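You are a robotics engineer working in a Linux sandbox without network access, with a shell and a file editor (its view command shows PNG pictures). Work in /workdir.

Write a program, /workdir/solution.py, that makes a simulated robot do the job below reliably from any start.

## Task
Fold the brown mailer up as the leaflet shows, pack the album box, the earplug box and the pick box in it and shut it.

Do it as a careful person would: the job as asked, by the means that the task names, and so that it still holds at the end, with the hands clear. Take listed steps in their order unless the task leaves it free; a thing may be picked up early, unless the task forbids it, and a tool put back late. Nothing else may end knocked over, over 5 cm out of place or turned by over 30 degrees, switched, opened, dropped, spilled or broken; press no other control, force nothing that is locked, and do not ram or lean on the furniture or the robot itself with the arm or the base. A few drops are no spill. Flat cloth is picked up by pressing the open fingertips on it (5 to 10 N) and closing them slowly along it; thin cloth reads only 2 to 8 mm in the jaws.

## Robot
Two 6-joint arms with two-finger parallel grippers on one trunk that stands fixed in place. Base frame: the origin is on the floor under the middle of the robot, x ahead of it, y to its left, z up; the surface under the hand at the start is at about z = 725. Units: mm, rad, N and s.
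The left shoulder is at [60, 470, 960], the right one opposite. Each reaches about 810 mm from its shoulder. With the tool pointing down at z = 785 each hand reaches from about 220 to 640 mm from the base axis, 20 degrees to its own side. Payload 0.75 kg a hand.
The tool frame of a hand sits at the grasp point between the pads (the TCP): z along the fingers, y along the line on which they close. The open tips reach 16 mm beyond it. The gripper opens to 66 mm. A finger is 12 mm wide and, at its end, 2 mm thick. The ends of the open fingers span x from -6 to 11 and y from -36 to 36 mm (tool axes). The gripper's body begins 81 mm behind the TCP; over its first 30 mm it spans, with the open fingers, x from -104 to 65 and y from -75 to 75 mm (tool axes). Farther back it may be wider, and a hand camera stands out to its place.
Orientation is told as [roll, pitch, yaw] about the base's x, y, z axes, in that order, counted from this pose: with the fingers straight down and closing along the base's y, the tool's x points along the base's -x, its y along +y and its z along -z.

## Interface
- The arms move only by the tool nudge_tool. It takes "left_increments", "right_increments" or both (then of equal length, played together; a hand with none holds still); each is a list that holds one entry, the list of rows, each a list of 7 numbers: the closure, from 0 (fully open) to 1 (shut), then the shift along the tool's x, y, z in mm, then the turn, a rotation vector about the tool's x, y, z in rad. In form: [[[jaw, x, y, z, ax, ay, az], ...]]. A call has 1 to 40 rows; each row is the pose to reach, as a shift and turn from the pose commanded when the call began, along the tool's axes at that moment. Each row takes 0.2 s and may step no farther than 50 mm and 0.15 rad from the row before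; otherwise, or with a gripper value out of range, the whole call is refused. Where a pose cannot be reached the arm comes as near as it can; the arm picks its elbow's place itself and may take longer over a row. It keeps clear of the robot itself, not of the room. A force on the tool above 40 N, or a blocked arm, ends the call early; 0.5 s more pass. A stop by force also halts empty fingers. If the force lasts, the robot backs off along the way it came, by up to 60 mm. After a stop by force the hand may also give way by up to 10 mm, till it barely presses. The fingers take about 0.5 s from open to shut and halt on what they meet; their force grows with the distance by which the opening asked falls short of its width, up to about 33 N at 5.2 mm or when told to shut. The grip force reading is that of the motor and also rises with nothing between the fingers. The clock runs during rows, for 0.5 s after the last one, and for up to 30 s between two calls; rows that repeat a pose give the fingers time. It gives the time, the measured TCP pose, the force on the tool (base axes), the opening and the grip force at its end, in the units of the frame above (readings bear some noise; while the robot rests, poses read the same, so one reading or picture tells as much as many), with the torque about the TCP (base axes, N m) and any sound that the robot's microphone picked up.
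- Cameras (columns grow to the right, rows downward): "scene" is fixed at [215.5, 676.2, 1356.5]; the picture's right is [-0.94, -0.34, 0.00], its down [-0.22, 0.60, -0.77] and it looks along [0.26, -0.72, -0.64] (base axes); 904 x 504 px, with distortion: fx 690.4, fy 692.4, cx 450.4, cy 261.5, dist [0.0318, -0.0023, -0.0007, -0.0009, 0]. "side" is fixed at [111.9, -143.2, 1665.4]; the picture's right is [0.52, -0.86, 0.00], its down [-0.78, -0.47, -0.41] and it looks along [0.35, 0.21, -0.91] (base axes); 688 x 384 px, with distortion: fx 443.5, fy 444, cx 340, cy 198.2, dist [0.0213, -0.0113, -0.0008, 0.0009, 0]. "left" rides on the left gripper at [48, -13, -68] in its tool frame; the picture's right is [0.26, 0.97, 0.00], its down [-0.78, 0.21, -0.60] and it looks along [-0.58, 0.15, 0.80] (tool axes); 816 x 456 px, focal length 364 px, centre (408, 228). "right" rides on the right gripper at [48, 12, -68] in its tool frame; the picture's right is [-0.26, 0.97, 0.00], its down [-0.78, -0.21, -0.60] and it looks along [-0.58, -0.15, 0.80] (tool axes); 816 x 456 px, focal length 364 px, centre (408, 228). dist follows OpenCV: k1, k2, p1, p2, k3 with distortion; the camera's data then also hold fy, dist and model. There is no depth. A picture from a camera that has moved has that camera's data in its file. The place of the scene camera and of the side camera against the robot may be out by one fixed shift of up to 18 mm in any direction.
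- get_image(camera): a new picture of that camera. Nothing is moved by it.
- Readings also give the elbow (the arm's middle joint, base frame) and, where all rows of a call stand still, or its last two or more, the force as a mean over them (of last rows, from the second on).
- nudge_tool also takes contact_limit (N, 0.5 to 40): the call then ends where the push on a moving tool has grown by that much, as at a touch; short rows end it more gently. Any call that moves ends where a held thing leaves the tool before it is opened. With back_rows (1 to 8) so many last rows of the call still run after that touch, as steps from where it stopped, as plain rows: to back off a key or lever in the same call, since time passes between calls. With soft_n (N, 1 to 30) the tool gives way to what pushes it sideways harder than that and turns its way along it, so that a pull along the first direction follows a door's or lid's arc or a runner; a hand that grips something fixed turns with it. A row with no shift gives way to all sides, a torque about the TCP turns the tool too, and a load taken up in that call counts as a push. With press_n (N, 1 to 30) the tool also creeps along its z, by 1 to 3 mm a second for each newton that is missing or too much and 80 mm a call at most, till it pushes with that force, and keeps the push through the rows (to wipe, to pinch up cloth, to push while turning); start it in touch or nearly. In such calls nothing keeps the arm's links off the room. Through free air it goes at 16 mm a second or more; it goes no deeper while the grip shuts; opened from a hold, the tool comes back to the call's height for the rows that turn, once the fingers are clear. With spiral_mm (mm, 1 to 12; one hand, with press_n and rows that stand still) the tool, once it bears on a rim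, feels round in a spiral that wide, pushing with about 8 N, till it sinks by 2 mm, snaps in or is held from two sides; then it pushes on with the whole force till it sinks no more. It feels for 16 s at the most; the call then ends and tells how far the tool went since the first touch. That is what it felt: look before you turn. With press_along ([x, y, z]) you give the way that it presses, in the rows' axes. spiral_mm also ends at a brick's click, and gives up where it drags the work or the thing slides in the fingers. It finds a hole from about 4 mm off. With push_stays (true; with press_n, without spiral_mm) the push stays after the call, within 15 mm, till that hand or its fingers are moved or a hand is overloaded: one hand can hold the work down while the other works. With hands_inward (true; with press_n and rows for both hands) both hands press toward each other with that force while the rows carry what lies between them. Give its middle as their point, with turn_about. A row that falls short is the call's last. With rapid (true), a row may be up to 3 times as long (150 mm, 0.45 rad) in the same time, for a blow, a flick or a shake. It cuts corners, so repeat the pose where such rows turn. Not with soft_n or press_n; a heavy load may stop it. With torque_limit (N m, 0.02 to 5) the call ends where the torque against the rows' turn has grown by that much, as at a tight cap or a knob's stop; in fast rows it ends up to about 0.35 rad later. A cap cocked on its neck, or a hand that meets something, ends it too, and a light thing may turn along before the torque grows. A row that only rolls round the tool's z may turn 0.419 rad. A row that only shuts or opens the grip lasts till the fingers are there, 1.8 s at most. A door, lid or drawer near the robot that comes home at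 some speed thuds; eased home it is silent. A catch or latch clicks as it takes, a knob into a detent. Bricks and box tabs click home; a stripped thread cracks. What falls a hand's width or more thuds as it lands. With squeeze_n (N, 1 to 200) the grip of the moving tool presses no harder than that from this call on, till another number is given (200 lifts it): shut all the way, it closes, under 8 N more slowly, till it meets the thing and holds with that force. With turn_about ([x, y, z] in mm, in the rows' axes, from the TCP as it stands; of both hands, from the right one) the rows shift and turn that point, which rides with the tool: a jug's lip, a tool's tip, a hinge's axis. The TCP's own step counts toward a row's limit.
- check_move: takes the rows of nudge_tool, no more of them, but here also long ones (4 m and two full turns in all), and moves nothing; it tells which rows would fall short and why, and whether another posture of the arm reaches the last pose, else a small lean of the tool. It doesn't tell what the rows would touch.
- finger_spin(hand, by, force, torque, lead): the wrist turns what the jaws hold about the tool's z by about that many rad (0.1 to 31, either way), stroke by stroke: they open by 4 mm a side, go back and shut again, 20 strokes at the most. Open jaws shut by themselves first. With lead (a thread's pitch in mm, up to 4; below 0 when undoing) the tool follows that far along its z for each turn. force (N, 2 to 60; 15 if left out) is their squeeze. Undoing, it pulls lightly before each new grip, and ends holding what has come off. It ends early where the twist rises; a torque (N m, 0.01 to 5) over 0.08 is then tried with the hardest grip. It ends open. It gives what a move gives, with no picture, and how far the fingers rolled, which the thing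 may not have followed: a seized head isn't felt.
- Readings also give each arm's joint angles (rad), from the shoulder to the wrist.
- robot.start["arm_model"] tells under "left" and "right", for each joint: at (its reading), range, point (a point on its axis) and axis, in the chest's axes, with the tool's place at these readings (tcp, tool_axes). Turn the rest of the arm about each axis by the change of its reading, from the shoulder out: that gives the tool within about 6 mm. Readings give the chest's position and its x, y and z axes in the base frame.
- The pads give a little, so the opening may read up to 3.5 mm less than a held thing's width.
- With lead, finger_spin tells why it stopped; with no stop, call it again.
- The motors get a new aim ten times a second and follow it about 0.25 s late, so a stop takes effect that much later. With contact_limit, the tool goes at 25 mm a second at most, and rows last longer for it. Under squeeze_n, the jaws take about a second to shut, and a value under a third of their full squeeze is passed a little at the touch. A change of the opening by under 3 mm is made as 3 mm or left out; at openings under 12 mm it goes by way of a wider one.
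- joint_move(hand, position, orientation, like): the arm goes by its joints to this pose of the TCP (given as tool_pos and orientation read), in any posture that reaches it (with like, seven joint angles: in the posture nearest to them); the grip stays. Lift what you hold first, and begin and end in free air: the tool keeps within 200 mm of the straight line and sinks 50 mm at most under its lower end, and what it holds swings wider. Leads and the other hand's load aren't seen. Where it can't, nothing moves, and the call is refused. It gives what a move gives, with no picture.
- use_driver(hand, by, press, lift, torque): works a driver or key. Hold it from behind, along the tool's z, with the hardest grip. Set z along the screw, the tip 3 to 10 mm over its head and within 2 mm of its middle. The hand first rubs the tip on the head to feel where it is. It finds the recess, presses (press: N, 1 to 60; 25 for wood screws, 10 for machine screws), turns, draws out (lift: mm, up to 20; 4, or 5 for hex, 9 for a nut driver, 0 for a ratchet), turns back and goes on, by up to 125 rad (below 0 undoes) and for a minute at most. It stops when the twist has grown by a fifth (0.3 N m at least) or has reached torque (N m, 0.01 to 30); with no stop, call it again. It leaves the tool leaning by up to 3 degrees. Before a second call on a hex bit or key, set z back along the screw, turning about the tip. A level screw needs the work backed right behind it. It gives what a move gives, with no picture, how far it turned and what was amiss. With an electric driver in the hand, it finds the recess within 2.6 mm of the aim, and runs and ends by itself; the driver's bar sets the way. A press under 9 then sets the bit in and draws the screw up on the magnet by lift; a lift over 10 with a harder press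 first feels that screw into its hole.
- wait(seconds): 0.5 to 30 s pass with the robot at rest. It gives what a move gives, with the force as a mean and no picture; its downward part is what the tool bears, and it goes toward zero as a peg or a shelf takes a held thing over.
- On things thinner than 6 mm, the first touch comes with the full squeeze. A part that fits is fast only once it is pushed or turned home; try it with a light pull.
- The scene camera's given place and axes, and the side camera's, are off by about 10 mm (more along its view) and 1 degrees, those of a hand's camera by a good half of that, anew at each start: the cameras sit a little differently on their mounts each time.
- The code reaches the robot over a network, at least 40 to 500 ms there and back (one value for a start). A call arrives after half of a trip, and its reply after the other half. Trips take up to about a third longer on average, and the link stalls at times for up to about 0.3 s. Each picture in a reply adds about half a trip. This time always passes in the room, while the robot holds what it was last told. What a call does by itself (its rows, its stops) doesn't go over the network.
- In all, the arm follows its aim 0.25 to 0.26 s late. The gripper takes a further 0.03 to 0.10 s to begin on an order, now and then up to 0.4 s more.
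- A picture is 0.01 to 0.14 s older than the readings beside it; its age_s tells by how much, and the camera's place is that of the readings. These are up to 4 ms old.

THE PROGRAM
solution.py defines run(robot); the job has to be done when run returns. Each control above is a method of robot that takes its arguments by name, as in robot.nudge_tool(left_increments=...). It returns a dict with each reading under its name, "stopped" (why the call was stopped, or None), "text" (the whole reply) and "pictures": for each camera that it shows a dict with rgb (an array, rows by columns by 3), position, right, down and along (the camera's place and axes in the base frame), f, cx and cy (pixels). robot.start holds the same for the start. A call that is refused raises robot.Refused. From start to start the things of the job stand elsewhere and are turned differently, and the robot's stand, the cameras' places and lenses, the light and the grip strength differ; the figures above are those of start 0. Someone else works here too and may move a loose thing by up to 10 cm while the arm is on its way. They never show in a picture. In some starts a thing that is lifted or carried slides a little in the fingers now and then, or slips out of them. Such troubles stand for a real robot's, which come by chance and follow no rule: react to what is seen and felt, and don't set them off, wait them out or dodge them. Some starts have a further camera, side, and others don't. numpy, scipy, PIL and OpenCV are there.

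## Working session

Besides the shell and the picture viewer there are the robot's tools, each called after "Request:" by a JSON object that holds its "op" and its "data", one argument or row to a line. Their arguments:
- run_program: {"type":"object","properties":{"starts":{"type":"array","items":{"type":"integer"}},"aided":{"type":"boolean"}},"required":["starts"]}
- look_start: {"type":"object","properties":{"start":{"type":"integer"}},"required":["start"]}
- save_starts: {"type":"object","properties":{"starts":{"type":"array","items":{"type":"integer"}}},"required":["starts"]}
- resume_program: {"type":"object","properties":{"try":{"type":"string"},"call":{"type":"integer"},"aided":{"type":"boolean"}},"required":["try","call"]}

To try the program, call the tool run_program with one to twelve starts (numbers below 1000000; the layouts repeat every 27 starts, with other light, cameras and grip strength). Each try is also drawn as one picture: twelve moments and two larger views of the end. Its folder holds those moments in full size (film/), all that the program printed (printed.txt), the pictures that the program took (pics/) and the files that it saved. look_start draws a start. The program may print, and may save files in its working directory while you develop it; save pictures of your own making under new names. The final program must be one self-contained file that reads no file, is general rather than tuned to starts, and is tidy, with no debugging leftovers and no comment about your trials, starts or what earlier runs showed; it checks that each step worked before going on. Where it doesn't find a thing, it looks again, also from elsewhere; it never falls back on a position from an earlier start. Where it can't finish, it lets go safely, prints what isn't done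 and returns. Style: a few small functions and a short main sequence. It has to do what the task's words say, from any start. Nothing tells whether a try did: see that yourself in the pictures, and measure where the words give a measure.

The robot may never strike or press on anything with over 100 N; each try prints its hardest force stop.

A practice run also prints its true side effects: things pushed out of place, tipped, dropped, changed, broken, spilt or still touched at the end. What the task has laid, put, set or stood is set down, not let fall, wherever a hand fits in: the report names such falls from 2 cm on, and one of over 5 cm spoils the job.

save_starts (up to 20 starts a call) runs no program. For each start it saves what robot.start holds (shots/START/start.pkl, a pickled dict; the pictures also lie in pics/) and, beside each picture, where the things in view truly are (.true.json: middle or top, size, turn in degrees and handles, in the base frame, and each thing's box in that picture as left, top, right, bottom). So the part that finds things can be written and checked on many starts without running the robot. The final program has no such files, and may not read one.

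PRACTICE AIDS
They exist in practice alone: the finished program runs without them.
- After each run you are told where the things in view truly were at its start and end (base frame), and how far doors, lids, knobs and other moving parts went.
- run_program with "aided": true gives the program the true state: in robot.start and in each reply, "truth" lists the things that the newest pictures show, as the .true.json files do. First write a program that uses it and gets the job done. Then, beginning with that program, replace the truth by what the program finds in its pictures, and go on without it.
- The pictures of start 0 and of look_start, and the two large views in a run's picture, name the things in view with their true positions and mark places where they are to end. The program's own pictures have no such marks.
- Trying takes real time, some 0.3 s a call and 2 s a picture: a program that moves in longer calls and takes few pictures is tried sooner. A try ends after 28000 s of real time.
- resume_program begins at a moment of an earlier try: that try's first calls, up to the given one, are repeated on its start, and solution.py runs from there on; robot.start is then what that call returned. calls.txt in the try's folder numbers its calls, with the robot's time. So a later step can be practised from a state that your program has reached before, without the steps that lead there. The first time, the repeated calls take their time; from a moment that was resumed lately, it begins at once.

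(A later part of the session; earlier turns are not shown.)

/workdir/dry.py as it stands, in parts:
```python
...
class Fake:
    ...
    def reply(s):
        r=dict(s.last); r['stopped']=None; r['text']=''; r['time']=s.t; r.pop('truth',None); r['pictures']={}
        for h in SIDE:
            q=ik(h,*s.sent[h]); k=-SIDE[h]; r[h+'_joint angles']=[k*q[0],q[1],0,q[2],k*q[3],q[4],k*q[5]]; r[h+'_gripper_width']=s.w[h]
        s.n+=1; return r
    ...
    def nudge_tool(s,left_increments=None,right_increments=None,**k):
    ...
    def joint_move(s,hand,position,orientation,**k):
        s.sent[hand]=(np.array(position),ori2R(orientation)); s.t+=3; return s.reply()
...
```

```bash
mkdir -p /workdir/s2; cd /workdir/s2
cat > a_kin.py <<'E'
"""Folds a roll-end mailer with two arms, packs three small boxes in it and shuts it.

Lengths are in mm and forces in N. The mailer's frame has its origin under the middle of the base, with u toward the lid and
v to the left. A pose on the table is (x, y, z, turn about z).
"""
from collections import namedtuple

import cv2
import numpy as np
from scipy.optimize import least_squares
from scipy.spatial.transform import Rotation


class Failed(Exception):
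    """A step could not be done."""


class Stopped(Failed):
    """The robot ended a move early."""


# ---------------------------------------------------------------- geometry

DOWN = np.diag([-1.0, 1.0, -1.0])


def rx(a):
    c, s = np.cos(a), np.sin(a)
    return np.array([[1, 0, 0], [0, c, -s], [0, s, c]])


def ry(a):
    c, s = np.cos(a), np.sin(a)
    return np.array([[c, 0, s], [0, 1, 0], [-s, 0, c]])


def rz(a):
    c, s = np.cos(a), np.sin(a)
    return np.array([[c, -s, 0], [s, c, 0], [0, 0, 1]])


def rotvec(R):
    return cv2.Rodrigues(np.ascontiguousarray(R, float))[0].ravel()


def rotmat(w):
    return cv2.Rodrigues(np.asarray(w, float))[0]


def tool(yaw=0.0, lean=0.0, toward=0.0):
    """Tool axes: turned by yaw, then leant so that the hand's body moves toward that bearing (all in degrees)."""
    yaw, lean, toward = np.radians([yaw, lean, toward])
    return rotmat(lean * np.array([-np.sin(toward), np.cos(toward), 0])) @ rz(yaw) @ DOWN


def placed(pose, points):
    """Points of a thing's own frame in the base frame."""
    return np.asarray(points, float) @ rz(pose[3]).T + pose[:3]


# ---------------------------------------------------------------- kinematics

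SIDE = {"left": 1, "right": -1}
UPPER_ARM, FOREARM, HAND, TIP = np.array([59.55, 0.0, 300.0]), 300.0, 199.7, 16.0
JOINT_RANGE = np.array([[-3.05, 3.05], [-1.81, 1.22], [0.035, 3.1], [-3.05, 3.05], [-1.83, 2.19], [-3.05, 3.05]])


def shoulder(hand):
    return np.array([60.0, 470.0 * SIDE[hand], 960.0])


def joints_of(reply, hand):
    q, s = reply[hand + "_joint angles"], -SIDE[hand]
    return np.array([s * q[0], q[1], q[3], s * q[4], q[5], s * q[6]])


def chain(hand, q):
    """The joints' axes, points on them, and the TCP's place and axes."""
    turret = rz(q[0])
    upper = turret @ ry(q[1])
    fore = upper @ ry(q[2])
    rolled = fore @ rz(q[3])
    R = rolled @ ry(q[4]) @ rz(q[5])
    start = shoulder(hand)
    elbow = start + upper @ UPPER_ARM
    wrist = elbow + FOREARM * fore[:, 2]
    axes = np.array([turret[:, 2], turret[:, 1], turret[:, 1], fore[:, 2], rolled[:, 1], R[:, 2]])
    return axes, np.array([start, start, elbow, wrist, wrist, wrist]), wrist + HAND * R[:, 2], R


def fk(hand, q):
    return chain(hand, q)[2:]


def ik(hand, p, R):
    w = p - HAND * R[:, 2] - shoulder(hand)
    upper, lean = np.linalg.norm(UPPER_ARM), np.arctan2(UPPER_ARM[0], UPPER_ARM[2])
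    bend = np.arccos(np.clip((w @ w - upper ** 2 - FOREARM ** 2) / (2 * upper * FOREARM), -1, 1))
    q0 = np.arctan2(w[1], w[0])
    q1 = np.arctan2(np.hypot(w[0], w[1]), w[2]) - np.arctan2(FOREARM * np.sin(bend), upper + FOREARM * np.cos(bend)) - lean
    q2 = bend + lean
    W = (rz(q0) @ ry(q1 + q2)).T @ R
    return np.array([q0, q1, q2, np.arctan2(W[1, 2], W[0, 2]), np.arccos(np.clip(W[2, 2], -1, 1)), np.arctan2(W[2, 1], -W[2, 0])])


def gravity_torque(hand, q):
    """The rough torque (N m) that the arm's own weight puts on each joint."""
    axes, points, _, R = chain(hand, q)
    links = [((points[1] + points[2]) / 2, 0.8, 2), ((points[2] + points[3]) / 2, 1.2, 4), (points[3] + R @ [-15, 0, 95], 0.85, 6)]
    torque = np.zeros(6)
    for centre, mass, n in links:
        lever = (centre - points[:n]) / 1000
        torque[:n] += 9.81 * mass * (axes[:n, 1] * lever[:, 0] - axes[:n, 0] * lever[:, 1])
    return torque


def joint_error(hand, q, errors):
    """What the joints' offsets and the links' sag add to the readings q."""
    error = errors[:6].copy()
    error[1:3] += errors[6:8] * gravity_torque(hand, q)[1:3]
    return error


def true_pose(hand, q, errors):
    return fk(hand, q + joint_error(hand, q, errors))
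E
cat > b_model.py <<'E'


# ---------------------------------------------------------------- the things

TABLE_Z, CARD = 725.0, 2.8
BOXES = {"earplug": (80, 48, 16), "pick": (70, 45, 16), "album": (95, 50, 16)}


def mirrored(half):
    return np.vstack([half, np.array(half)[::-1] * [1, -1]])


def panels():
    """For each panel: its parent, a point of its crease, the way that it lies from there, and its outline on the flat blank."""
    table = {
        "base": (None, (0, 0), (1, 0), mirrored([(-50.4, 83), (50.4, 83)])),
        "front": ("base", (-49, 0), (-1, 0), mirrored([(-119.5, 80), (-49, 80)])),
        "back": ("base", (49, 0), (1, 0), mirrored([(49, 80), (120, 80)])),
        "lid": ("back", (120, 0), (1, 0), mirrored([(120, 72), (214.4, 72)])),
        "tuck": ("lid", (214.4, 0), (1, 0), mirrored([(214.4, 67.4), (257, 67.4), (265.3, 65.8), (272.6, 61.1), (277.5, 53.9), (279.2, 45.3)]))}
    halves = [
        ("front ear", "front", 80, [(-117.5, 80), (-116.4, 99.5), (-102, 124.7), (-56, 124.7), (-52, 120.7), (-52, 80)]),
        ("back ear", "back", 80, [(52, 80), (52, 120.7), (56, 124.7), (102, 124.7), (116.4, 99.5), (117.5, 80)]),
        ("wing", "lid", 72, [(122, 72), (127.5, 92.9), (133, 103), (140.9, 113.6), (150.6, 123.8), (162.7, 133.8), (186, 133.8), (207.4, 72)]),
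        ("outer", "base", 83, [(-50.5, 83), (-50.5, 154.4), (50.5, 154.4), (50.5, 83)]),
        ("top", "outer", 154.4, [(-46.5, 154.4), (-46.5, 161), (46.5, 161), (46.5, 154.4)]),
        ("inner", "top", 161, [(-46.5, 161), (-43.4, 229.9), (43.4, 229.9), (46.5, 161)])]
    for side in SIDE.values():
        for name, parent, v, outline in halves:
            table[name, side] = (parent if parent in table else (parent, side), (0, v * side), (0, side), np.array(outline) * [1, side])
    return table


PANELS = panels()
OUTLINE = mirrored([(-119.5, 10), (-119.5, 80), (-117.5, 80), (-116.4, 99.5), (-102, 124.7), (-56, 124.7), (-52, 120.7), (-52, 87),
                    (-50.5, 87), (-50.5, 154.2), (-46.5, 154.2), (-43.4, 229.9), (-10, 229.9), (-8, 232.7), (8, 232.7), (10, 229.9),
                    (43.4, 229.9), (46.5, 154.2), (50.5, 154.2), (50.5, 87), (52, 87), (52, 120.7), (56, 124.7), (102, 124.7),
                    (116.4, 99.5), (117.5, 80), (119.5, 80), (122, 71.6), (124.3, 82.8), (127.5, 92.9), (133, 103), (140.9, 113.6),
                    (150.6, 123.8), (162.7, 133.8), (186, 133.8), (207.4, 73.6), (213.7, 73.8), (214.8, 67.4), (257, 67.4),
                    (265.3, 65.8), (272.6, 61.1), (277.5, 53.9), (279.2, 45.3)])


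def folded(angles, panel, points):
    """Where points of a panel of the flat blank get to when the creases have these angles (degrees)."""
    points = np.asarray(points, float)
    while panel != "base":
        parent, crease, direction, _ = PANELS[panel]
        if angles.get(panel):
            pivot = np.array([*crease, CARD / 2])
            points = (points - pivot) @ rotmat(np.radians(angles[panel]) * np.array([direction[1], -direction[0], 0])).T + pivot
        panel = parent
    return points


def face(angles, panel, point, force=0.0):
    """A point on a panel's outer face, and the push that folds the panel from there."""
    place, inside = folded(angles, panel, [(*point, 0), (*point, 1)])
    return place, force * (inside - place)


def prism(outline, height):
    return np.array([(*point, z) for z in (0, height) for point in outline], float)
E
cat > c_motion.py <<'E'


# ---------------------------------------------------------------- motion

SAG = np.array([0, 2.25, 2.6, 15, 20, 0]) / 1000
FRICTION = np.array([4.5, 6.0, 10.5, 5.0, 5.0, 7.0]) / 1000
FRICTION_PER_LOAD = np.array([0, 0.85, 0, 0, 0, 0]) / 1000
STIFFNESS = np.array([55.0, 250.0, 220.0, 80.0, 80.0, 30.0])

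# A waypoint: the place between the fingertips, the tool's axes, the opening, and the push of the fingertips.
Step = namedtuple("Step", "p R width push", defaults=[np.zeros(3)])


class Arm:
    """One arm, with a model of its errors and of its soft joints."""

    def __init__(self, body, hand):
        self.body, self.hand, self.side = body, hand, SIDE[hand]
        self.errors, self.lag, self.sense = np.zeros(14), np.zeros((2, 6)), np.zeros(6)
        self.read(body.robot.start)
        self.resync()

    def read(self, reply):
        self.q, self.width = joints_of(reply, self.hand), reply[self.hand + "_gripper_width"]

    def resync(self):
        self.sent = fk(self.hand, self.q)
        self.goal = Step(*self.pose(), self.width)

    def pose(self):
        p, R = true_pose(self.hand, self.q, self.errors)
        return p + TIP * R[:, 2], R

    def joints(self, step):
        """The joint readings at which the fingertips really are at this waypoint."""
        q = ik(self.hand, step.p - TIP * step.R[:, 2], step.R)
        return q - joint_error(self.hand, q, self.errors)

    def step_at(self, q, width):
        p, R = true_pose(self.hand, q, self.errors)
        return Step(p + TIP * R[:, 2], R, width)

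    def aim(self, q, sense, push):
        """The joint command that brings the soft joints to q, turning in that sense, with the fingertips pushing so."""
        load = gravity_torque(self.hand, q)
        axes, points, p, R = chain(self.hand, q)
        strain = np.cross(axes, (p + TIP * R[:, 2] - points) / 1000) @ push / STIFFNESS
        learnt = self.lag.mean(0) + sense * (self.lag[1] - self.lag[0]) / 2
        return q - SAG * load + sense * (FRICTION + FRICTION_PER_LOAD * abs(load)) + learnt + strain

    def commands(self, steps):
        """Joint commands and openings that follow these waypoints."""
        last, sense = (self.joints(self.goal), self.sense) if self.goal.push.any() else (self.q.copy(), np.zeros(6))
        out = []
        for step in steps:
            q = self.joints(step)
            turns = abs(q - last) > 0.0012
            sense, last = np.where(turns, np.sign(q - last), sense), np.where(turns, q, last)
            out.append((self.aim(q, sense, step.push), step.width))
        self.sense, self.goal = sense, steps[-1]
        return out

    def learn(self):
        """Takes note of how far each joint stays behind after a move through free air."""
        miss = self.joints(self.goal) - self.q
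        for j in np.flatnonzero(self.sense):
            self.lag[int(self.sense[j] > 0), j] += 0.3 * np.clip(miss[j], -0.006, 0.006)

    def ease(self, step):
        """How far, roughly in degrees, a waypoint is from the arm's limits and from a straight wrist."""
        q = self.joints(step)
        reach = np.linalg.norm(UPPER_ARM) + FOREARM - np.linalg.norm(step.p - (TIP + HAND) * step.R[:, 2] - shoulder(self.hand))
        return min(reach, np.degrees(min(q[4] - 0.1, *(q - JOINT_RANGE[:, 0]), *(JOINT_RANGE[:, 1] - q))))

    def move(self, path, speed=100, **options):
        self.body.move({self: path}, speed, **options)

    def travel(self, step, speed=220):
        self.body.travel({self: step}, speed)


def blend(a, b, t):
    return Step(a.p + t * (b.p - a.p), a.R @ rotmat(t * rotvec(a.R.T @ b.R)), a.width + t * (b.width - a.width), a.push + t * (b.push - a.push))


def span(a, b):
    return max(np.linalg.norm(b.p - a.p), 330 * np.linalg.norm(rotvec(a.R.T @ b.R)), abs(b.width - a.width) / 2, np.linalg.norm(b.push - a.push), 0.01)


def timed(paths, speed):
    """Cuts paths with equally many waypoints into rows that are played together, easing in and out."""
    spans = np.max([[span(a, b) for a, b in zip(path, path[1:])] for path in paths], axis=0)
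    marks = np.r_[0, np.cumsum(spans)]
    stride, done, stops = speed / 5, 0.0, []
    while done < marks[-1]:
        done += min(stride, max(0.6 * (marks[-1] - done), 2.0), max(1.5 * done, 0.5 * stride))
        stops.append(done)
    parts = np.interp(stops, marks, np.arange(len(marks)))
    index = np.minimum(parts.astype(int), len(spans) - 1)
    return [[blend(path[i], path[i + 1], part - i) for part, i in zip(parts, index)] for path in paths]


class Body:
    """Both arms, and what is known of the things on the table."""

    def __init__(self, robot):
        self.robot, self.heard = robot, ""
        self.left, self.right = self.arms = [Arm(self, hand) for hand in SIDE]
        self.mailer, self.angles, self.boxes, self.table = None, {}, {}, None
        self.cameras = {name: None for name in robot.start["pictures"] if name not in SIDE}

    def take(self, reply):
        for arm in self.arms:
            arm.read(reply)
        self.heard = reply.get("heard") or ""
        return reply

    def send(self, commands, **options):
        for first in range(0, len(next(iter(commands.values()))), 40):
            rows = {arm.hand + "_increments": [[]] for arm in commands}
            for arm, command in commands.items():
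                p0, R0 = arm.sent
                for q, width in command[first:first + 40]:
                    arm.sent = p, R = fk(arm.hand, q)
                    row = [np.clip(1 - width / 66, 0, 1), *(R0.T @ (p - p0)), *rotvec(R0.T @ R)]
                    rows[arm.hand + "_increments"][0].append([round(float(x), 5) for x in row])
            stopped = self.take(self.robot.nudge_tool(**rows, **options))["stopped"]
            if stopped:
                for arm in commands:
                    arm.resync()
                raise Stopped(stopped)

    def move(self, paths, speed=100, free=False, hold=0, rest=True, **options):
        """Moves each arm through its waypoints. Free moves touch nothing; with rest, the joints' friction is let off at the end."""
        count = max(map(len, paths.values()))
        rows = timed([[arm.goal, *path, *path[-1:] * (count - len(path))] for arm, path in paths.items()], speed)
        commands = {}
        for arm, steps in zip(paths, rows):
            commands[arm] = arm.commands(steps + steps[-1:] * (1 + hold))
            if rest:
                commands[arm].append((arm.aim(arm.joints(arm.goal), arm.sense / 2, arm.goal.push), arm.goal.width))
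        self.send(commands, **options)
        if free:
            for arm in paths:
                arm.learn()

    def travel(self, goals, speed=220):
        """Takes hands through free air to these waypoints, by their joints."""
        paths = {arm: [arm.step_at(q, goal.width) for q in np.linspace(arm.joints(arm.goal), arm.joints(goal), 13)[1:-1]] + [goal]
                 for arm, goal in goals.items()}
        self.move(paths, speed, free=True)

    def jump(self, arm, step):
        """Goes to a waypoint in free air; from then on the commanded pose is known exactly."""
        arm.sent, arm.goal = fk(arm.hand, arm.aim(arm.joints(step), 0, step.push)), step
        angles = Rotation.from_matrix(arm.sent[1] @ DOWN).as_euler("xyz")
        self.take(self.robot.joint_move(hand=arm.hand, position=arm.sent[0].tolist(), orientation=angles.tolist()))
E
cd /workdir; python3 - <<'E'
from dev import *
L=load('037')
print([(k,v) for n,a,r in L for k,v in r.items() if 'heard' in k or 'sound' in k])
E
```

```text
[('heard', 'click'), ('heard', 'click')]
```

```bash
cd /workdir/s2
cat > d_vision.py <<'E'


# ---------------------------------------------------------------- pictures

HAND_CAMERA = {hand: (np.array([47.6, -12.7 * s, -67.5]),
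                      np.array([[0.256 * s, 0.967, 0], [-0.776, 0.2055 * s, -0.5965], [-0.5765, 0.1527 * s, 0.8027]]))
               for hand, s in SIDE.items()}


def ramp(x, low, high):
    return np.clip((x - low) / (high - low), 0, 1)


class View:
    """A picture, with its camera's place c and axes R (rows: right, down, along)."""

    def __init__(self, picture, arm=None, mount=None):
        self.arm, self.smooth = arm, cv2.GaussianBlur(picture["rgb"].astype(np.float32), (0, 0), 0.8) + 1
        self.focal = np.array([picture["f"], picture.get("fy", picture["f"])])
        self.centre, self.dist = np.array([picture["cx"], picture["cy"]]), np.array(picture.get("dist", np.zeros(5)))
        self.c, self.R = mount or (np.array(picture["position"], float), np.array([picture[k] for k in ("right", "down", "along")]))
        if arm:
            self.q = arm.q.copy()
            self.place(arm.errors)

    def place(self, errors):
        p, R = true_pose(self.arm.hand, self.q, errors)
        offset, axes = HAND_CAMERA[self.arm.hand]
        self.c, self.R = p + R @ (offset + errors[8:11]), axes @ rotmat(errors[11:14]) @ R.T

    def project(self, points):
        local = (points - self.c) @ self.R.T
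        depth = np.maximum(local[..., 2], 5.0)
        x, y = local[..., 0] / depth, local[..., 1] / depth
        if self.dist.any():
            k1, k2, p1, p2, k3 = self.dist
            r2 = np.minimum(x * x + y * y, 2.0)
            gain = 1 + r2 * (k1 + r2 * (k2 + r2 * k3))
            x, y = x * gain + 2 * p1 * x * y + p2 * (r2 + 2 * x * x), y * gain + p1 * (r2 + 2 * y * y) + 2 * p2 * x * y
        return np.stack([x, y], -1) * self.focal + self.centre

    def sees(self, pixels, margin=3):
        return np.all((pixels > margin) & (pixels < np.array(self.smooth.shape[1::-1]) - margin), axis=-1)

    def sample(self, image, pixels):
        return cv2.remap(image, pixels.astype(np.float32), None, cv2.INTER_LINEAR)


def look(body, camera):
    arm = next((arm for arm in body.arms if arm.hand == camera), None)
    return View(body.robot.get_image(camera=camera)["pictures"][camera], arm, body.cameras.get(camera))


def look_round(body, *arms):
    return [look(body, camera) for camera in [*body.cameras, *(arm.hand for arm in arms)]]


# ---------------------------------------------------------------- calibration on the flat blank

def rim_samples(polygon, step=5):
    points, outward = [], []
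    for a, b in zip(polygon, np.roll(polygon, -1, 0)):
        length = np.linalg.norm(b - a)
        if length > 7 and max(a[0], b[0]) > -119 or length > 30:
            for t in np.linspace(2.5 / length, 1 - 2.5 / length, int(length / step) + 1):
                points.append([*(a + t * (b - a)), 0])
                outward.append([(a - b)[1] / length, (b - a)[0] / length, 0])
    return np.array(points), np.array(outward)


RIM, RIM_OUT = rim_samples(OUTLINE)
ERROR_SPREAD = np.array([0.02, 0.015, 0.015, 0.04, 0.04, 0.04, 0.001, 0.002, 4, 4, 8, 0.008, 0.008, 0.008])


def blank_edges(view, pose, radius):
    """Finds the blank's rim within radius pixels of where it is expected: its points, normals and places in the picture."""
    out = RIM_OUT @ rz(pose[3]).T
    own = RIM + np.outer(((view.c - placed(pose, RIM)) * out).sum(1) < 0, [0, 0, CARD])
    points = placed(pose, own)
    expected = view.project(points)
    along = view.project(points + np.cross(out, [0, 0, 1])) - expected
    normal = along[:, ::-1] * [-1, 1] / (np.linalg.norm(along, axis=1)[:, None] + 1e-9)
    normal *= np.sign(((view.project(points + out) - expected) * normal).sum(1))[:, None]
    steps = np.arange(-radius - 7, radius + 7.01, 0.5)
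    colour = view.sample(view.smooth, expected[:, None] + steps[:, None] * normal[:, None]) + 1
    rise, inner, outer = colour[:, 16:-12, 2] - colour[:, 12:-16, 2], colour[:, :-28], colour[:, 24:-4]
    browner = np.log(inner[..., 0] / inner[..., 2] * outer[..., 2] / outer[..., 0]) > 0.2
    score = rise * (browner & (inner[..., 0] > 0.4 * outer[..., 0]) & (outer[..., 2] > inner[..., 2])) * np.exp(-0.5 * (steps[14:-14] / radius) ** 2)
    i, j = np.arange(len(own)), np.clip(score.argmax(1), 1, rise.shape[1] - 2)
    fine = np.clip(0.5 * (rise[i, j - 1] - rise[i, j + 1]) / np.minimum(rise[i, j - 1] - 2 * rise[i, j] + rise[i, j + 1], -1e-3), -1, 1)
    found = expected + normal * (steps[14:-14][j] + 0.5 * fine)[:, None]
    good = (score[i, j] > 8) & view.sees(expected) & view.sees(found) & ((points - view.c) @ view.R[2] > 20)
    return own[good], normal[good], found[good]


def edge_misses(view, pose, edges):
    own, normal, found = edges
    return ((view.project(placed(pose, own)) - found) * normal).sum(1)


def match_blank(view, pose, radii):
    """Shifts the view's camera till the blank's rim fits the picture, and returns the rim as found."""
    for radius in radii:
        edges, c, R = blank_edges(view, pose, radius), view.c, view.R

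        def misses(x):
            view.c, view.R = c + x[3:], R @ rotmat(x[:3] / 300)
            return np.r_[edge_misses(view, pose, edges), x * 0.02]
        miss = misses(least_squares(misses, np.zeros(6), loss="cauchy", f_scale=max(radius / 6, 0.5), max_nfev=20).x)
    return tuple(e[abs(miss[:-6]) < 1.2] for e in edges)


def calibrate(body, sightings):
    """Fits the arms' errors and the blank's pose to the rims found in the hands' views; returns the misfit in pixels."""
    def unpack(x):
        pose = np.array([*(body.mailer[:2] + x[:2]), TABLE_Z + x[2], body.mailer[3] + x[3] / 200])
        return pose, dict(zip(body.arms, x[4:].reshape(2, -1) * ERROR_SPREAD))

    def misses(x):
        pose, errors = unpack(x)
        for view, _ in sightings:
            view.place(errors[view.arm])
        return np.concatenate([x[4:], x[:4] / [20, 20, 0.5, 20], *(0.5 * edge_misses(view, pose, edges) for view, edges in sightings)])
    x = np.r_[np.zeros(4), np.ravel([arm.errors / ERROR_SPREAD for arm in body.arms])]
    for loss in ("linear", "soft_l1"):
        x = least_squares(misses, x, loss=loss, f_scale=2, max_nfev=8).x
    misfit = 2 * np.sqrt(np.mean(misses(x)[len(x):] ** 2))
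    body.mailer, errors = unpack(x)
    for arm in body.arms:
        q = arm.joints(arm.goal)
        arm.errors = errors[arm]
        arm.goal = arm.step_at(q, arm.goal.width)
    return misfit
E
cat > f_ops.py <<'E'


# ---------------------------------------------------------------- waypoints

FLAT, NONE = CARD + 0.2, (0, 0, 0)


def at(pose, point, axes, width, finger=0, push=NONE):
    """The waypoint that puts a fingertip (+1 or -1 along the tool's y; 0: between them) on a point of a thing's frame."""
    R = rz(pose[3]) @ axes
    return Step(placed(pose, point) - R @ [4, finger * width / 2, 0], R, float(width), rz(pose[3]) @ push)


def way(arm, point, axes, width=0, finger=0, push=NONE):
    """A waypoint in the mailer's frame, told as for the left hand and mirrored for the right one."""
    flip, (yaw, lean, toward) = np.array([1, arm.side, 1]), axes
    return at(arm.body.mailer, flip * point, tool(yaw * arm.side, lean, toward * arm.side), width, finger * arm.side, flip * push)


def off(arm, step, u=0, v=0, z=0):
    """A waypoint without its push, shifted along the mailer's axes, v toward the arm's own side."""
    return step._replace(p=step.p + rz(arm.body.mailer[3]) @ (u, v * arm.side, z), push=np.zeros(3))


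def retire(*arms):
    """Takes hands to where they are out of the way and look at the mailer."""
    arms[0].body.travel({arm: way(arm, (-20, 185, 165), (-90, 6, 90), 66) for arm in arms})


# ---------------------------------------------------------------- holding the blank down

def press(arms, spot, axes, width, push):
    body = arms[0].body
    body.travel({arm: way(arm, (spot[0], spot[1] + 25, 75), axes, width) for arm in arms})
    body.move({arm: [way(arm, (*spot, z), axes, width) for z in (35, 8)] for arm in arms}, 200, free=True)
    body.move({arm: [way(arm, (*spot, FLAT), axes, width, push=f) for f in (NONE, push)] for arm in arms}, 50)


def press_side(*arms, force=14):
    press(arms, (0, 144), (-90, 38, 90), 50, (0, 0, -force))


def let_go(*arms):
    arms[0].body.move({arm: [off(arm, arm.goal), off(arm, arm.goal, z=30), off(arm, arm.goal, v=30, z=80)] for arm in arms}, 180, rest=False)


def drag(body, goal):
    """Slides the mailer to another pose under the two hands that bear on it."""
    start, paths = body.mailer, {}
    poses = np.linspace(start, goal, 6)
    for arm in body.arms:
        own = rz(start[3]).T @ (arm.goal.p - start[:3])
        places = [placed(pose, own) for pose in poses]
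        paths[arm] = [Step(p, rz(pose[3] - start[3]) @ arm.goal.R, arm.goal.width, 3.5 * d / max(np.linalg.norm(d), 1) - (0, 0, 6))
                      for pose, p, d in zip(poses, places, np.gradient(places, axis=0))]
    body.move(paths, 60, hold=2, rest=False)
    body.mailer = goal


# ---------------------------------------------------------------- front and back wall

END = {"front": -1, "back": 1}


def prise_ear(arm, holder, wall):
    """Pushes a fingertip against the rim of a flat ear and swings the ear up by it, so that it stays a little raised."""
    u, rim, radius, axes = 82 * END[wall], 124.7, 44.7, (0, 25, 90)

    def on_rim(angle, force, down=0):
        c, s = np.cos(np.radians(angle)), np.sin(np.radians(angle))
        return way(arm, (u, rim - radius + radius * c + s, CARD / 2 + radius * s - c), axes, 40, 1, (0, -force * c, -force * s - down))
    press([holder], (u, 30), (-90, 25, 90), 46, (0, -4, -17))
    arm.travel(way(arm, (u, rim + 20, 60), axes, 40, 1))
    arm.move([way(arm, (u, rim + 7, z), axes, 40, 1) for z in (30, 6)], 200, free=True)
    arm.move([way(arm, (u, rim + 6, 0), axes, 40, 1, (0, 0, f)) for f in (0, -3)] + [on_rim(0, 0, 3), on_rim(0, 10, 3)], 30, rest=False)
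    arm.move([on_rim(a, 10 - a / 15) for a in (4, 8, 12, 20, 30, 40, 57)], 22, rest=False)
    arm.move([off(arm, arm.goal), off(arm, arm.goal, v=25, z=8), off(arm, arm.goal, v=35, z=50)], 120, rest=False)
    let_go(holder)
    arm.body.angles[wall + " ear", arm.side] = 24


def under_wall(arm, wall, angle):
    """The lower finger under the end of the front or back wall."""
    spot = 104 * END[wall], np.interp(angle, (0, 30, 60), (77, 73, 68))
    place, push = face({wall: angle}, wall, spot, np.interp(angle, (0, 15, 40), (0, 3.3, 2.6)))
    if wall == "front":
        axes = np.clip(angle - 20, 0, 75), np.interp(angle, (0, 90, 130), (53, 55, 42)), 90
    else:
        axes = -np.clip(angle - 50, 0, 25), np.interp(angle, (0, 30), (53, 60)), 90
    return way(arm, place + (0, 0, 1.5 * (angle < 5)), axes, 60, 1, push + (0, np.interp(angle, (0, 20, 60), (-4, -2, 0)), 0))


def raise_wall(arm, holder, wall):
    """Slides a finger under the raised ear and swings the wall up."""
    def low(v, z, push=NONE):
        return way(arm, (104 * END[wall], v, z), (0, 53, 90), 60, 1, push)
    press([holder], (-10, 25), (-90, 25, 90), 46, (0, -1, -16))
    arm.travel(low(150, 50))
    arm.move([low(142, 25), low(142, 4)], 150, free=True)
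    arm.move([low(110, 2), low(90, 1.5, (0, -1, -1)), under_wall(arm, wall, 0)], 45, rest=False)
    arm.move([under_wall(arm, wall, a) for a in np.linspace(4, 72, 18)], 50, rest=False)
    arm.move([off(arm, under_wall(arm, wall, a)) for a in (65, 45, 24)], 100)
    let_go(holder)
    arm.body.angles[wall] = 30
    if wall == "front":
        press_side(holder)
        arm.move([under_wall(arm, wall, a) for a in np.linspace(35, 130, 11)], 60, hold=4, rest=False)
        arm.move([off(arm, under_wall(arm, wall, a)) for a in (115, 95, 75, 55)], 120)
        let_go(holder)
        arm.body.angles[wall] = 65
    arm.move([off(arm, arm.goal, v=65, z=10), off(arm, arm.goal, v=95, z=40)], 150)


def swing_lid(arm):
    """Swings the back wall over by the far end of the lid."""
    def behind(angle, force):
        place, push = face({"back": angle}, "tuck", (232, 52), force)
        return way(arm, place, (-np.clip(angle, 0, 95), 60, 90), 40, 1, push)
    start = arm.body.angles["back"] - 5
    first, last = behind(start, 0), behind(66, 0)
    arm.travel(off(arm, first, -70, 130, 50))
    arm.move([off(arm, first, v=50), first], 200, free=True)
    arm.move([behind(a, 0.7) for a in np.linspace(start + 2, 135, 9)], 130, hold=6, rest=False)
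    arm.move([behind(a, 0) for a in np.linspace(135, 66, 6)] + [off(arm, last, v=95), off(arm, last, -70, 140)], 200)
    arm.body.angles["back"] = 70


# For each wall: its angle, the fingertips' distance from its crease and their v, the tool's axes, and the push.
OVERFOLD = {
    "back": [(56, 82, 62, (0, 60, 54), 0), (75, 82, 62, (0, 60, 50), 1), (105, 62, 50, (0, 55, 42), 2), (122, 60, 30, (0, 45, 35), 3),
             (135, 60, 15, (0, 35, 30), 4), (145, 60, 10, (0, 30, 30), 7), (155, 60, 10, (0, 28, 30), 11), (165, 60, 10, (0, 26, 30), 15)],
    "front": [(42, 56, 45, (0, 40, 95), 0), (70, 52, 45, (0, 30, 95), 1), (100, 55, 35, (0, 22, 130), 2.5), (122, 58, 20, (0, 28, 165), 3),
              (135, 58, 10, (0, 32, 170), 4), (145, 58, 5, (0, 35, 175), 7), (155, 58, 5, (0, 37, 175), 11), (165, 58, 5, (0, 38, 175), 15)]}


def on_wall(arm, wall, angle, r, v, axes, force):
    place, push = face({wall: angle}, wall, ((49 + r) * END[wall], v), force)
    return way(arm, place, axes, push=push)


def overfold(arm, wall):
    """Presses a wall far beyond upright, so that it springs back to about upright."""
    path = [on_wall(arm, wall, *row) for row in OVERFOLD[wall]]
    arm.travel(off(arm, path[0], -20 * (wall == "back"), 140, 50))
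    arm.move([off(arm, path[0], v=100, z=35), off(arm, path[0], v=40, z=8), path[0]], 200, free=True)
    arm.move(path[1:5], 80, rest=False)
    arm.move(path[5:], 15, hold=15, rest=False)
    arm.move([off(arm, step) for step in path[:0:-1]] + [off(arm, path[1], v=110, z=45), off(arm, path[1], -30 * (wall == "back"), 150, 50)], 140)
    arm.body.angles.update({wall: 88, (wall + " ear", 1): -35, (wall + " ear", -1): -35})


def stand_back(arm, angle):
    """Pushes the back wall upright again."""
    def behind(back, toward, force):
        place, push = face({"back": back, "lid": 4}, "lid", (131, 62), force)
        return way(arm, place, (0, 60, toward), push=push)
    path = [behind(64, 54, 0), behind(78, 50, 0.5), behind(angle, 46, 1)]
    aside = [off(arm, path[0], -45, 185, 25), off(arm, path[0], v=120, z=25)]
    arm.travel(aside[0])
    arm.move([aside[1], off(arm, path[0], v=40), path[0]], 200)
    arm.move(path[1:], 80, hold=10, rest=False)
    arm.move([off(arm, path[1]), off(arm, path[0], v=30), *aside[::-1]], 150)
    arm.body.angles["back"] = 85


# ---------------------------------------------------------------- ears and side walls

def on_front(arm, z, width, push=0):
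    return way(arm, (-50.5, 36 + 0.6 * (z - 50), z), (-90, 33, 90), width, push=(0, 0, -push))


def grip_front(arm):
    """Takes the front wall between the fingers and bears down on it."""
    arm.travel(off(arm, on_front(arm, 105, 50), v=40, z=15))
    arm.move([on_front(arm, z, 50) for z in (105, 50)], 200, free=True)
    arm.move([on_front(arm, 50, 0)], 60, hold=2, squeeze_n=200)
    arm.move([on_front(arm, 50, 0, 12)])


def leave_front(arm):
    held = off(arm, arm.goal)
    opened = held._replace(width=30.0)
    arm.move([held])
    arm.move([opened, opened._replace(width=31.0), off(arm, opened, v=36, z=60), off(arm, opened, v=80, z=80)], 150)


def on_ear(arm, wall, angle, force=0.0):
    ear = wall + " ear", 1
    if wall == "front":
        place, push = face({wall: 90, ear: angle}, ear, (-80, 114), force)
        return way(arm, place - (np.interp(angle, (0, 60, 135), (6, 5, 0)), 0, 0), (5, 56, 98), push=push)
    place, push = face({wall: 86 + 5.5 * force * np.cos(np.radians(angle)), ear: angle}, ear, (73, 114), force)
    return way(arm, place + (np.interp(angle, (0, 60, 135), (4, 3, 0)), 0, 0), (-60, 60, np.interp(angle, (0, 90), (95, 110))), push=push)


def fold_ear(arm, wall):
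    first, last = on_ear(arm, wall, -68), on_ear(arm, wall, 70)
    arm.travel(off(arm, first, v=100, z=50))
    arm.move([off(arm, first, v=45, z=10), first], 200, free=True)
    arm.move([on_ear(arm, wall, a, 2) for a in np.linspace(-40, 139 + 3 * END[wall], 14)], 50, hold=12, rest=False)
    arm.move([on_ear(arm, wall, a) for a in (120, 95)] + [last, off(arm, last, v=55, z=20), off(arm, last, v=120, z=55)], 130)
    arm.body.angles[wall + " ear", arm.side] = 75


def side_angles(outer, rolled, side=1):
    top = min(0.75 * rolled, 90)
    return {("outer", side): outer, ("top", side): top, ("inner", side): rolled - top}


def under_side(arm, angle, force=0.0):
    place, push = face(side_angles(angle, min(angle, 12) * force), ("inner", 1), (-15, 208), force)
    return way(arm, place, (0, 53, 90), 56, 1, push)


def raise_side(arm, holder):
    """The holder lifts the mailer, so that a finger gets under the side wall's end; that finger swings the wall up."""
    def low(v, z):
        return way(arm, (-15, v, z), (0, 53, 90), 56, 1)
    body, held = arm.body, holder.goal
    tilt = rz(body.mailer[3]) @ rx(np.radians(6) * arm.side) @ rz(-body.mailer[3])
    arm.travel(low(250, 70))
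    body.move({holder: [off(holder, held), off(holder, held, z=16)._replace(R=tilt @ held.R)], arm: [low(250, 50), low(250, 5)]}, 150)
    arm.move([low(208, 4)])
    body.move({holder: [off(holder, held), held], arm: [under_side(arm, a) for a in (6, 10)]}, 60, rest=False)
    arm.move([under_side(arm, a, 1) for a in np.linspace(20, 88, 8)], rest=False)
    arm.move([under_side(arm, a) for a in (70, 45)] + [off(arm, under_side(arm, 45), v=55)], 200)
    body.angles.update(side_angles(42, 0, arm.side))


def leaning(out, back):
    """The axes of a hand that closes along v and leans to its own side and toward the robot by these angles."""
    R = rx(-np.radians(out)) @ ry(-np.radians(back))
    lean, toward = np.degrees(np.arccos(R[2, 2])), np.degrees(np.arctan2(R[1, 2], R[0, 2]))
    return np.degrees(rotvec((tool(0, lean, toward) @ DOWN).T @ R)[2]), lean, toward


def rolling(arm, outer, rolled, force=2.0):
    """One finger on the inner wall; the hand twists so that the other one ends outside of the outer wall."""
    spot = np.interp(rolled, (30, 110), (0, 10)), np.interp(rolled, (10, 70, 110, 160), (208, 200, 200, 204))
    place, push = face(side_angles(outer, rolled), ("inner", 1), spot, force)
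    out = np.interp(rolled, (0, 12, 45, 90, 135, 180), (56, 48, 30, 18, 10, 2))
    width = np.clip((90 - place[1]) / np.cos(np.radians(out)), 0, 64) + np.interp(rolled, (60, 90, 150), (64, 6, 0))
    yaw, lean, toward = leaning(out, np.interp(rolled, (0, 45, 80, 110), (0, 5, 14, 20)))
    return way(arm, place, (yaw - np.interp(rolled, (0, 12, 50), (90, 120, 180)), lean, toward), min(width, 64), 1, push)


def astride(arm, z, width, v=80, push=0):
    return way(arm, (12, v, z), (-180, 19, 180), width, push=(0, 0, -push))


def roll_side(arm):
    """Stands the side wall up, rolls it over the ears and squeezes it flat."""
    first = rolling(arm, 34, 0, 0)
    arm.travel(off(arm, first, v=55, z=15))
    arm.move([off(arm, first, v=35, z=-5), first], 200)
    arm.move([rolling(arm, *row) for row in [(50, 3), (70, 10), (90, 12)]], 90, rest=False)
    arm.move([rolling(arm, 90, a) for a in (30, 45, 60, 75, 90)], 90, rest=False)
    arm.move([rolling(arm, 90, a) for a in (105, 120, 135, 150)] + [astride(arm, 15, 38, 66)], 60, rest=False)
    arm.move([astride(arm, 16, 24, 73), astride(arm, 18, 9), astride(arm, 18, 0)], 25, hold=3, squeeze_n=200)
    arm.body.angles.update({**side_angles(90, 180, arm.side), ("front ear", arm.side): 90, ("back ear", arm.side): 90})
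    return "click" in arm.body.heard or seat(arm)


def seat(arm):
    """Slides the fingers down the rolled wall; tells whether its tab clicked into the slot."""
    for squeeze in (11, 14, 17):
        arm.move([astride(arm, 18, 13)], 200)
        arm.move([astride(arm, 18, 0)], 200, hold=3, squeeze_n=squeeze)
        heard = arm.body.heard
        arm.move([astride(arm, 16, 0, push=10), astride(arm, 8, 0, push=10 + squeeze)], 20, hold=3)
        if "click" in heard + arm.body.heard:
            return True
    return False


def leave_side(arm):
    held = off(arm, arm.goal)
    opened = held._replace(width=30.0)
    arm.move([held, off(arm, opened, z=2)], squeeze_n=200)
    arm.move([off(arm, opened, -26, 0, 76), off(arm, opened, -34, 50, 102)], 200)


def open_lid(arm):
    """Bends the lid back, out of the way of the hands."""
    def inside(angle, force=0.0):
        place, push = face({"back": 89, "lid": angle}, "lid", (190, 50), -force)
        return way(arm, place, (-90, 55, 158), push=push)
    first = inside(22)
    arm.travel(off(arm, first, -40, 90))
    arm.move([off(arm, first, -25, 30), first], 200)
    arm.move([inside(a, 1) for a in np.linspace(5, -62, 6)], 80, hold=8, rest=False)
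    arm.move([inside(a) for a in np.linspace(-62, 0, 4)] + [off(arm, first, -30, 110)], 150)
    arm.body.angles["lid"] = -27


# ---------------------------------------------------------------- the lid

WING = "wing", 1
# A hold on a flap: the flap, the spot on it, the bearing from which the hand comes, and which finger is inside.
WING_HOLD, DRIVING_HOLD, TUCK_HOLD = (WING, (176, 114), 30, -1), (WING, (179, 107), 20, -1), ("tuck", (254, 54), 72, 1)


def on_side(arm, z, width, push=0):
    return way(arm, (-17 - 0.4 * (z - 58), 80, z), (-180, 25, 180), width, push=(0, 0, -push))


def grip_side(arm):
    arm.travel(off(arm, on_side(arm, 100, 36), v=70, z=20))
    arm.move([on_side(arm, z, 36) for z in (100, 58)], 150, free=True)
    arm.move([on_side(arm, 58, 0)], 200, hold=3, squeeze_n=8)
    arm.move([on_side(arm, 58, 0, 4)])


def on_flap(arm, hold, lid, angle, width=0, out=0, down=0):
    """The fingers astride of one of the lid's flaps."""
    flap, spot, bearing, sign = hold
    toward = np.cos(np.radians(bearing)), np.sin(np.radians(bearing)), 0
    own = np.array([(0, 0, 0), toward, (0, 0, 1)]) + (*spot, CARD / 2)
    place, behind, inside = folded({"back": 89, "lid": lid, flap: angle}, flap, own) * [1, arm.side, 1]
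    y, z = (inside - place) * arm.side * sign, place - behind
    return at(arm.body.mailer, place - out * z, np.c_[np.cross(y, z), y, z], width, push=(0, 0, -down))


def fold_flap(arm, hold, lid, top):
    """Pinches a flap of the lid, folds it to the top angle with the lid at that angle, and lets it spring back in the grip."""
    angles, flap = arm.body.angles, hold[0] if hold[0] == "tuck" else ("wing", arm.side)
    arm.move([on_flap(arm, hold, np.interp(a, (0, 45), (angles["lid"], lid)), a) for a in np.linspace(angles.get(flap, 0), top, 9)], 200, hold=8)
    arm.move([on_flap(arm, hold, lid, a) for a in np.linspace(top, top - 48, 5)], 200)
    angles.update({flap: top - 48, "lid": lid})


def pinch_flap(arm, hold):
    lid, angle = arm.body.angles["lid"], arm.body.angles.get(hold[0] if hold[0] == "tuck" else ("wing", arm.side), 0)
    first = on_flap(arm, hold, lid, angle, 66, 45)
    arm.travel(off(arm, first, -30, 50))
    arm.move([first, on_flap(arm, hold, lid, angle, 66)], 150, free=True)
    arm.move([on_flap(arm, hold, lid, angle)], 80, hold=2, squeeze_n=200)


def release_flap(arm, then, out=55):
    opened = off(arm, arm.goal)._replace(width=22.0)
    drawn = opened._replace(p=opened.p - out * opened.R[:, 2])
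    arm.move([opened, drawn], 120)
    arm.move([off(arm, drawn, *then)], 200)


def on_wing(arm, lid, angle, r, force=0.0):
    place, push = face({"back": 89, "lid": lid, WING: angle}, WING, (179, 72 + r), force)
    return way(arm, place, (0, 58, 90), push=push)


def lead_wings_in(driver, pusher):
    """One hand swings the lid down by the wing that it pinches, while the other one holds the other wing in."""
    def both(rows):
        return {driver: [on_flap(driver, DRIVING_HOLD, lid, 52 + 44 * t, down=down) for lid, t, down in rows],
                pusher: [on_wing(pusher, lid, 62 + 35 * t, 33, 2 * t) for lid, t, down in rows]}
    body, start = driver.body, driver.body.angles["lid"]
    first = on_wing(pusher, start, 35, 36)
    pusher.travel(off(pusher, first, v=50))
    pusher.move([first, on_wing(pusher, start, 58, 34)], free=True)
    body.move(both([(start, t, 4) for t in (0, 0.3, 0.6, 1)]), hold=2, rest=False)
    body.move(both([(a, 1, 4) for a in np.linspace(start, 10, 4)] + [(20, 1, 3), (28, 1, 3), (36, 1, 2), (44, 1, 2)]), 80, hold=2, rest=False)
    body.move({pusher: [off(pusher, pusher.goal, v=70, z=10)], driver: [on_flap(driver, DRIVING_HOLD, 44, 90, down=2)]})
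    body.angles.update({"lid": 42, ("wing", 1): 88, ("wing", -1): 88})


def on_lid(arm, angle, r, force=0.0, over=0.0):
    place, push = face({"back": 90, "lid": angle}, "lid", (120 + r, 0), 1)
    return way(arm, place - over * push, (-30, 40, 62), push=force * push)


def back_lid(arm):
    """Sets the fingertips behind the lid's crease, where they keep the mailer from tipping."""
    lid = arm.body.angles["lid"]
    arm.travel(off(arm, on_lid(arm, lid, 24, over=20), -20, 130, 70))
    arm.move([on_lid(arm, lid, 24, over=over) for over in (20, 0)], free=True)


def before_tuck(arm, lid, tuck, force=0.0, over=0.0):
    place, push = face({"back": 90, "lid": lid, "tuck": tuck}, "tuck", (np.interp(tuck, (60, 110), (264, 256)), 0), 1)
    return way(arm, place - over * push, (0, 54, 180), push=force * push)


def tuck_in(arm, presser):
    """One hand holds the tuck flap in till its end is behind the front wall; the other one presses the lid down."""
    body, lid, tuck = arm.body, arm.body.angles["lid"], arm.body.angles["tuck"]
    first, stop = before_tuck(arm, lid, tuck, over=25), way(arm, (-52, 0, 55), (0, 54, 180))
    body.travel({arm: off(arm, first, 20, 70, 70), presser: off(presser, on_lid(presser, lid, 70, over=20), -20, 130, 30)})
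    body.move({arm: [first], presser: [on_lid(presser, lid, 70, over=over) for over in (20, 3)]}, 120, free=True)
    rows = [(lid, tuck, 1), ((lid + 42) / 2, (tuck + 85) / 2, 1.5), (42, 85, 1.5)]
    body.move({arm: [before_tuck(arm, *row) for row in rows], presser: [on_lid(presser, a, 70, over=2) for a, _, _ in rows]}, 40, rest=False)
    body.move({arm: [before_tuck(arm, 43, a, 2) for a in (98, 107, 115)], presser: [on_lid(presser, 43, 70, 2.5)]}, 40, hold=2, rest=False)
    body.move({arm: [before_tuck(arm, a, 112, 2) for a in (50, 57)], presser: [on_lid(presser, a, 70, 4) for a in (51, 59)]}, 30, hold=3, rest=False)
    arm.move([off(arm, arm.goal, -26, 0, 2), off(arm, stop, -10), stop], 60)
    presser.move([on_lid(presser, a, 70, 4) for a in (66, 74, 82, 91)] + [on_lid(presser, 92, 70, 7)], 40, hold=5)
    body.move({presser: [on_lid(presser, 90, 70, over=10), off(presser, on_lid(presser, 90, 70, over=90), v=130)],
               arm: [off(arm, stop, -12, 0, 10), off(arm, stop, 0, 70, 110)]}, 120)
    body.angles.update({"lid": 90, "tuck": 88})


# ---------------------------------------------------------------- the boxes

GRIP_HEIGHT = 6.0


def grasp_at(pose, hold, height=0.0):
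    yaw, lean, turn = hold
    return at(pose + [0, 0, 0, turn], (0, 0, GRIP_HEIGHT + height), tool(yaw, lean, 180), 66)


def hold_for(arm, name, pose):
    """The first hold (the hand's yaw and lean on the box, and the box's end) that is easy to reach."""
    kinds = [(0, 0), (0, 20)] if name == "album" else [(180, 10), (180, 17), (180, 25), (0, 25)]
    holds = [(yaw, lean, turn) for yaw, lean in kinds for turn in (0, np.pi)]
    return max(holds, key=lambda hold: min(*(arm.ease(grasp_at(pose, hold, height)) for height in (0, 90)), 15))


def pick_up(arm, name):
    pose = arm.body.boxes[name]
    hold = hold_for(arm, name, pose)
    arm.travel(grasp_at(pose, hold, 90))
    arm.body.robot.dev_box(arm, name, "hover")
    pose = arm.body.boxes[name]
    arm.move([grasp_at(pose, hold, 30)], 150, free=True)
    arm.body.robot.dev_box(arm, name, "low")
    pose = arm.body.boxes[name]
    arm.move([grasp_at(pose, hold, 20), grasp_at(pose, hold)], 120, free=True)
    arm.move([arm.goal._replace(width=0.0)], 200, hold=3, squeeze_n=15)
    arm.move([off(arm, arm.goal, z=60)], 150)
    arm.body.robot.dev_box(arm, name, "held")
    return hold


def set_down(arm, name, path):
    """Lowers the held box along the path, lets go of it and goes back."""
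    path, width = [step._replace(width=0.0) for step in path], BOXES[name][1] + 7.0
    arm.travel(path[0])
    arm.move(path[1:-2], 150, free=True)
    arm.body.robot.dev_box(arm, name, "over")
    arm.move(path[-2:], 60)
    arm.move([path[-1]._replace(width=width)], 400, hold=2)
    arm.move([step._replace(width=width) for step in path[::-1]], 130)


def way_in(arm, name, hold, level):
    """The path that takes a held box into the tray, onto so many others."""
    height = CARD + 16 * level + GRIP_HEIGHT + 2
    if name == "album":
        R, u, height = ry(np.radians(-9)) @ tool(-90 * arm.side, hold[1], 90 * arm.side), 6, height + 6
    else:
        lean = 22 if hold[0] == 0 else min(hold[1], 12)
        R, u, height = tool(hold[0], lean, 180), 4, height + 40 * np.sin(np.radians(hold[1] - lean))
    path = [at(arm.body.mailer, (u - back, 0, z), R, 0) for back, z in ((6, 110), (0, 90), (0, height + 8), (0, height))]
    return [off(arm, path[0], -20, 210, 10), *path]
E
cat > g_main.py <<'E'


# ---------------------------------------------------------------- the job

SURVEY = [((-10, 125, 120), (-90, 0, 0)), ((-20, 130, 130), (-80, 25, 110)), ((-30, 110, 130), (-10, 0, 0)),
          ((0, 100, 130), (0, 25, 80)), ((50, 110, 130), (-120, 15, 20)), ((30, 160, 150), (-90, 12, -90))]
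BENCH = np.array([368, 0, TABLE_Z, 0])


def survey(body):
    """Finds the blank, and calibrates the arms and the cameras on its rim."""
    for arm in body.arms:
        body.jump(arm, Step(np.array([330, 300 * arm.side, 930.0]), tool(-60 * arm.side), 66.0))
    body.mailer = find_blank(look_round(body, *body.arms))
    sightings, site = [], body.mailer.copy()
    site[0], site[3] = max(site[0], 300), np.clip(site[3], -0.2, 0.2)
    for arm in body.arms:
        park = arm.goal
        for number, ((u, v, z), (yaw, lean, toward)) in enumerate(SURVEY):
            arm.travel(at(site, (u, v * arm.side, z), tool(yaw * arm.side, lean, toward * arm.side), 66), 180)
            view = look(body, arm.hand)
            sightings.append((view, match_blank(view, body.mailer, (20, 10, 5, 3, 3) if number else (40, 30, 20, 10, 5, 3, 3))))
            calibrate(body, sightings)
        arm.travel(park)
    look_round(body, *body.arms)


def until(body, action, lookers, needs):
    """Does a step, again if need be, till the pictures show its creases at the needed angles."""
    for _ in range(3):
        action()
        retire(*lookers)
        inspect(body, lookers, needs)
        if all(low <= body.angles[crease] <= high for crease, (low, high) in needs.items()):
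            return
    raise Failed(f"these creases did not stay folded: {list(needs)}")


def slide_to(body, goal, take_hold, within):
    for _ in range(4):
        miss = abs(body.mailer - goal)
        if max(miss[0], miss[1], 200 * miss[3]) < within:
            return
        take_hold()
        drag(body, goal)
        let_go(*body.arms)
        retire(*body.arms)
        inspect(body, body.arms)
    raise Failed("the blank could not be slid into place")


def lift_wall(body, wall, least):
    left, right = body.arms
    until(body, lambda: prise_ear(left, right, wall), body.arms, {(wall + " ear", 1): (12, 90)})
    until(body, lambda: raise_wall(left, right, wall), body.arms, {wall: (least, 100)})


def lift_back(body):
    retire(*body.arms)
    inspect(body, body.arms)
    goal = np.array([np.clip(body.mailer[0], 285, 335), 0, TABLE_Z, 0])
    slide_to(body, goal, lambda: press(body.arms, (84, 98), (-90, 25, 90), 44, (0, 0, -8)), 20)
    lift_wall(body, "back", 18)


def lift_front(body):
    slide_to(body, BENCH, lambda: press_side(*body.arms, force=8), 9)
    lift_wall(body, "front", 52)


def stand_walls(body):
    left, right = body.arms
    press_side(right)
    until(body, lambda: swing_lid(left), [left], {"back": (60, 100)})
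    until(body, lambda: overfold(left, "back"), [left], {"back": (79, 110)})
    until(body, lambda: overfold(left, "front"), [left], {"front": (80, 110)})
    let_go(right)
    retire(right)
    inspect(body, body.arms)


def fold_ears(body):
    for arm, holder in (body.arms, body.arms[::-1]):
        grip_front(holder)
        inspect(body, [arm])
        for wall in END:
            until(body, lambda: fold_ear(arm, wall), [arm], {(wall + " ear", arm.side): (52, 110)})
        if arm is body.left:
            leave_front(holder)
            retire(holder)
            inspect(body, body.arms)


def roll_right(body):
    left, right = body.arms
    until(body, lambda: raise_side(right, left), [right], {("outer", -1): (25, 70)})
    if body.angles["back"] < 82:
        until(body, lambda: stand_back(right, 85), [right], {"back": (81, 100)})
    if not roll_side(right):
        raise Failed("the right wall did not lock")
    right.move([astride(right, 7, 0, push=10)], 200, squeeze_n=200)
    leave_front(left)
    retire(left)
    inspect(body, [left])
    until(body, lambda: open_lid(left), [left], {"lid": (-60, -12)})
    leave_side(right)
    retire(right)
    inspect(body, body.arms)


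def roll_left(body):
    left, right = body.arms
    grip_front(right)
    inspect(body, [left])
    until(body, lambda: raise_side(left, right), [left], {("outer", 1): (25, 70)})
    if not roll_side(left):
        raise Failed("the left wall did not lock")
    leave_side(left)
    leave_front(right)
    retire(*body.arms)
    inspect(body, body.arms)


def pack(body):
    for level, name in enumerate(BOXES):
        arm = body.left if body.boxes[name][1] > 0 else body.right
        hold = pick_up(arm, name)
        set_down(arm, name, way_in(arm, name, hold, level))
        retire(arm)
        inspect(body, body.arms)


def fold_wings(body):
    left, right = body.arms
    grip_side(right)
    inspect(body, [left], ["lid"])
    pinch_flap(left, WING_HOLD)
    fold_flap(left, WING_HOLD, -15, 120)
    release_flap(left, (-20, 120, 0))
    leave_side(right)
    retire(*body.arms)
    inspect(body, body.arms, ["lid", WING])
    grip_side(left)
    inspect(body, [right], ["lid"])
    pinch_flap(right, DRIVING_HOLD)
    fold_flap(right, DRIVING_HOLD, -12, 100)
    leave_side(left)
    retire(left)
    inspect(body, [left], [WING])
    lead_wings_in(right, left)
    retire(left)
    inspect(body, [left], ["lid", WING])


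def shut(body):
    left, right = body.arms
    pinch_flap(left, TUCK_HOLD)
    release_flap(right, (0, 50, 25), 48)
    back_lid(right)
    fold_flap(left, TUCK_HOLD, 43, 98)
    release_flap(left, (40, 40, 110))
    right.move([on_lid(right, 30, 24, over=25), off(right, on_lid(right, 30, 24, over=25), -10, 140, 70)], 150)
    retire(*body.arms)
    inspect(body, body.arms, ["lid", "tuck"])
    tuck_in(left, right)
    retire(*body.arms)
    inspect(body, body.arms, ["lid"])


STAGES = [survey, clear_room, lift_back, lift_front, stand_walls, fold_ears, roll_right, roll_left, pack, fold_wings, shut]


def run(robot):
    body = Body(robot)
    for stage in STAGES:
        stage(body)
E
```

```text
(no output)
```

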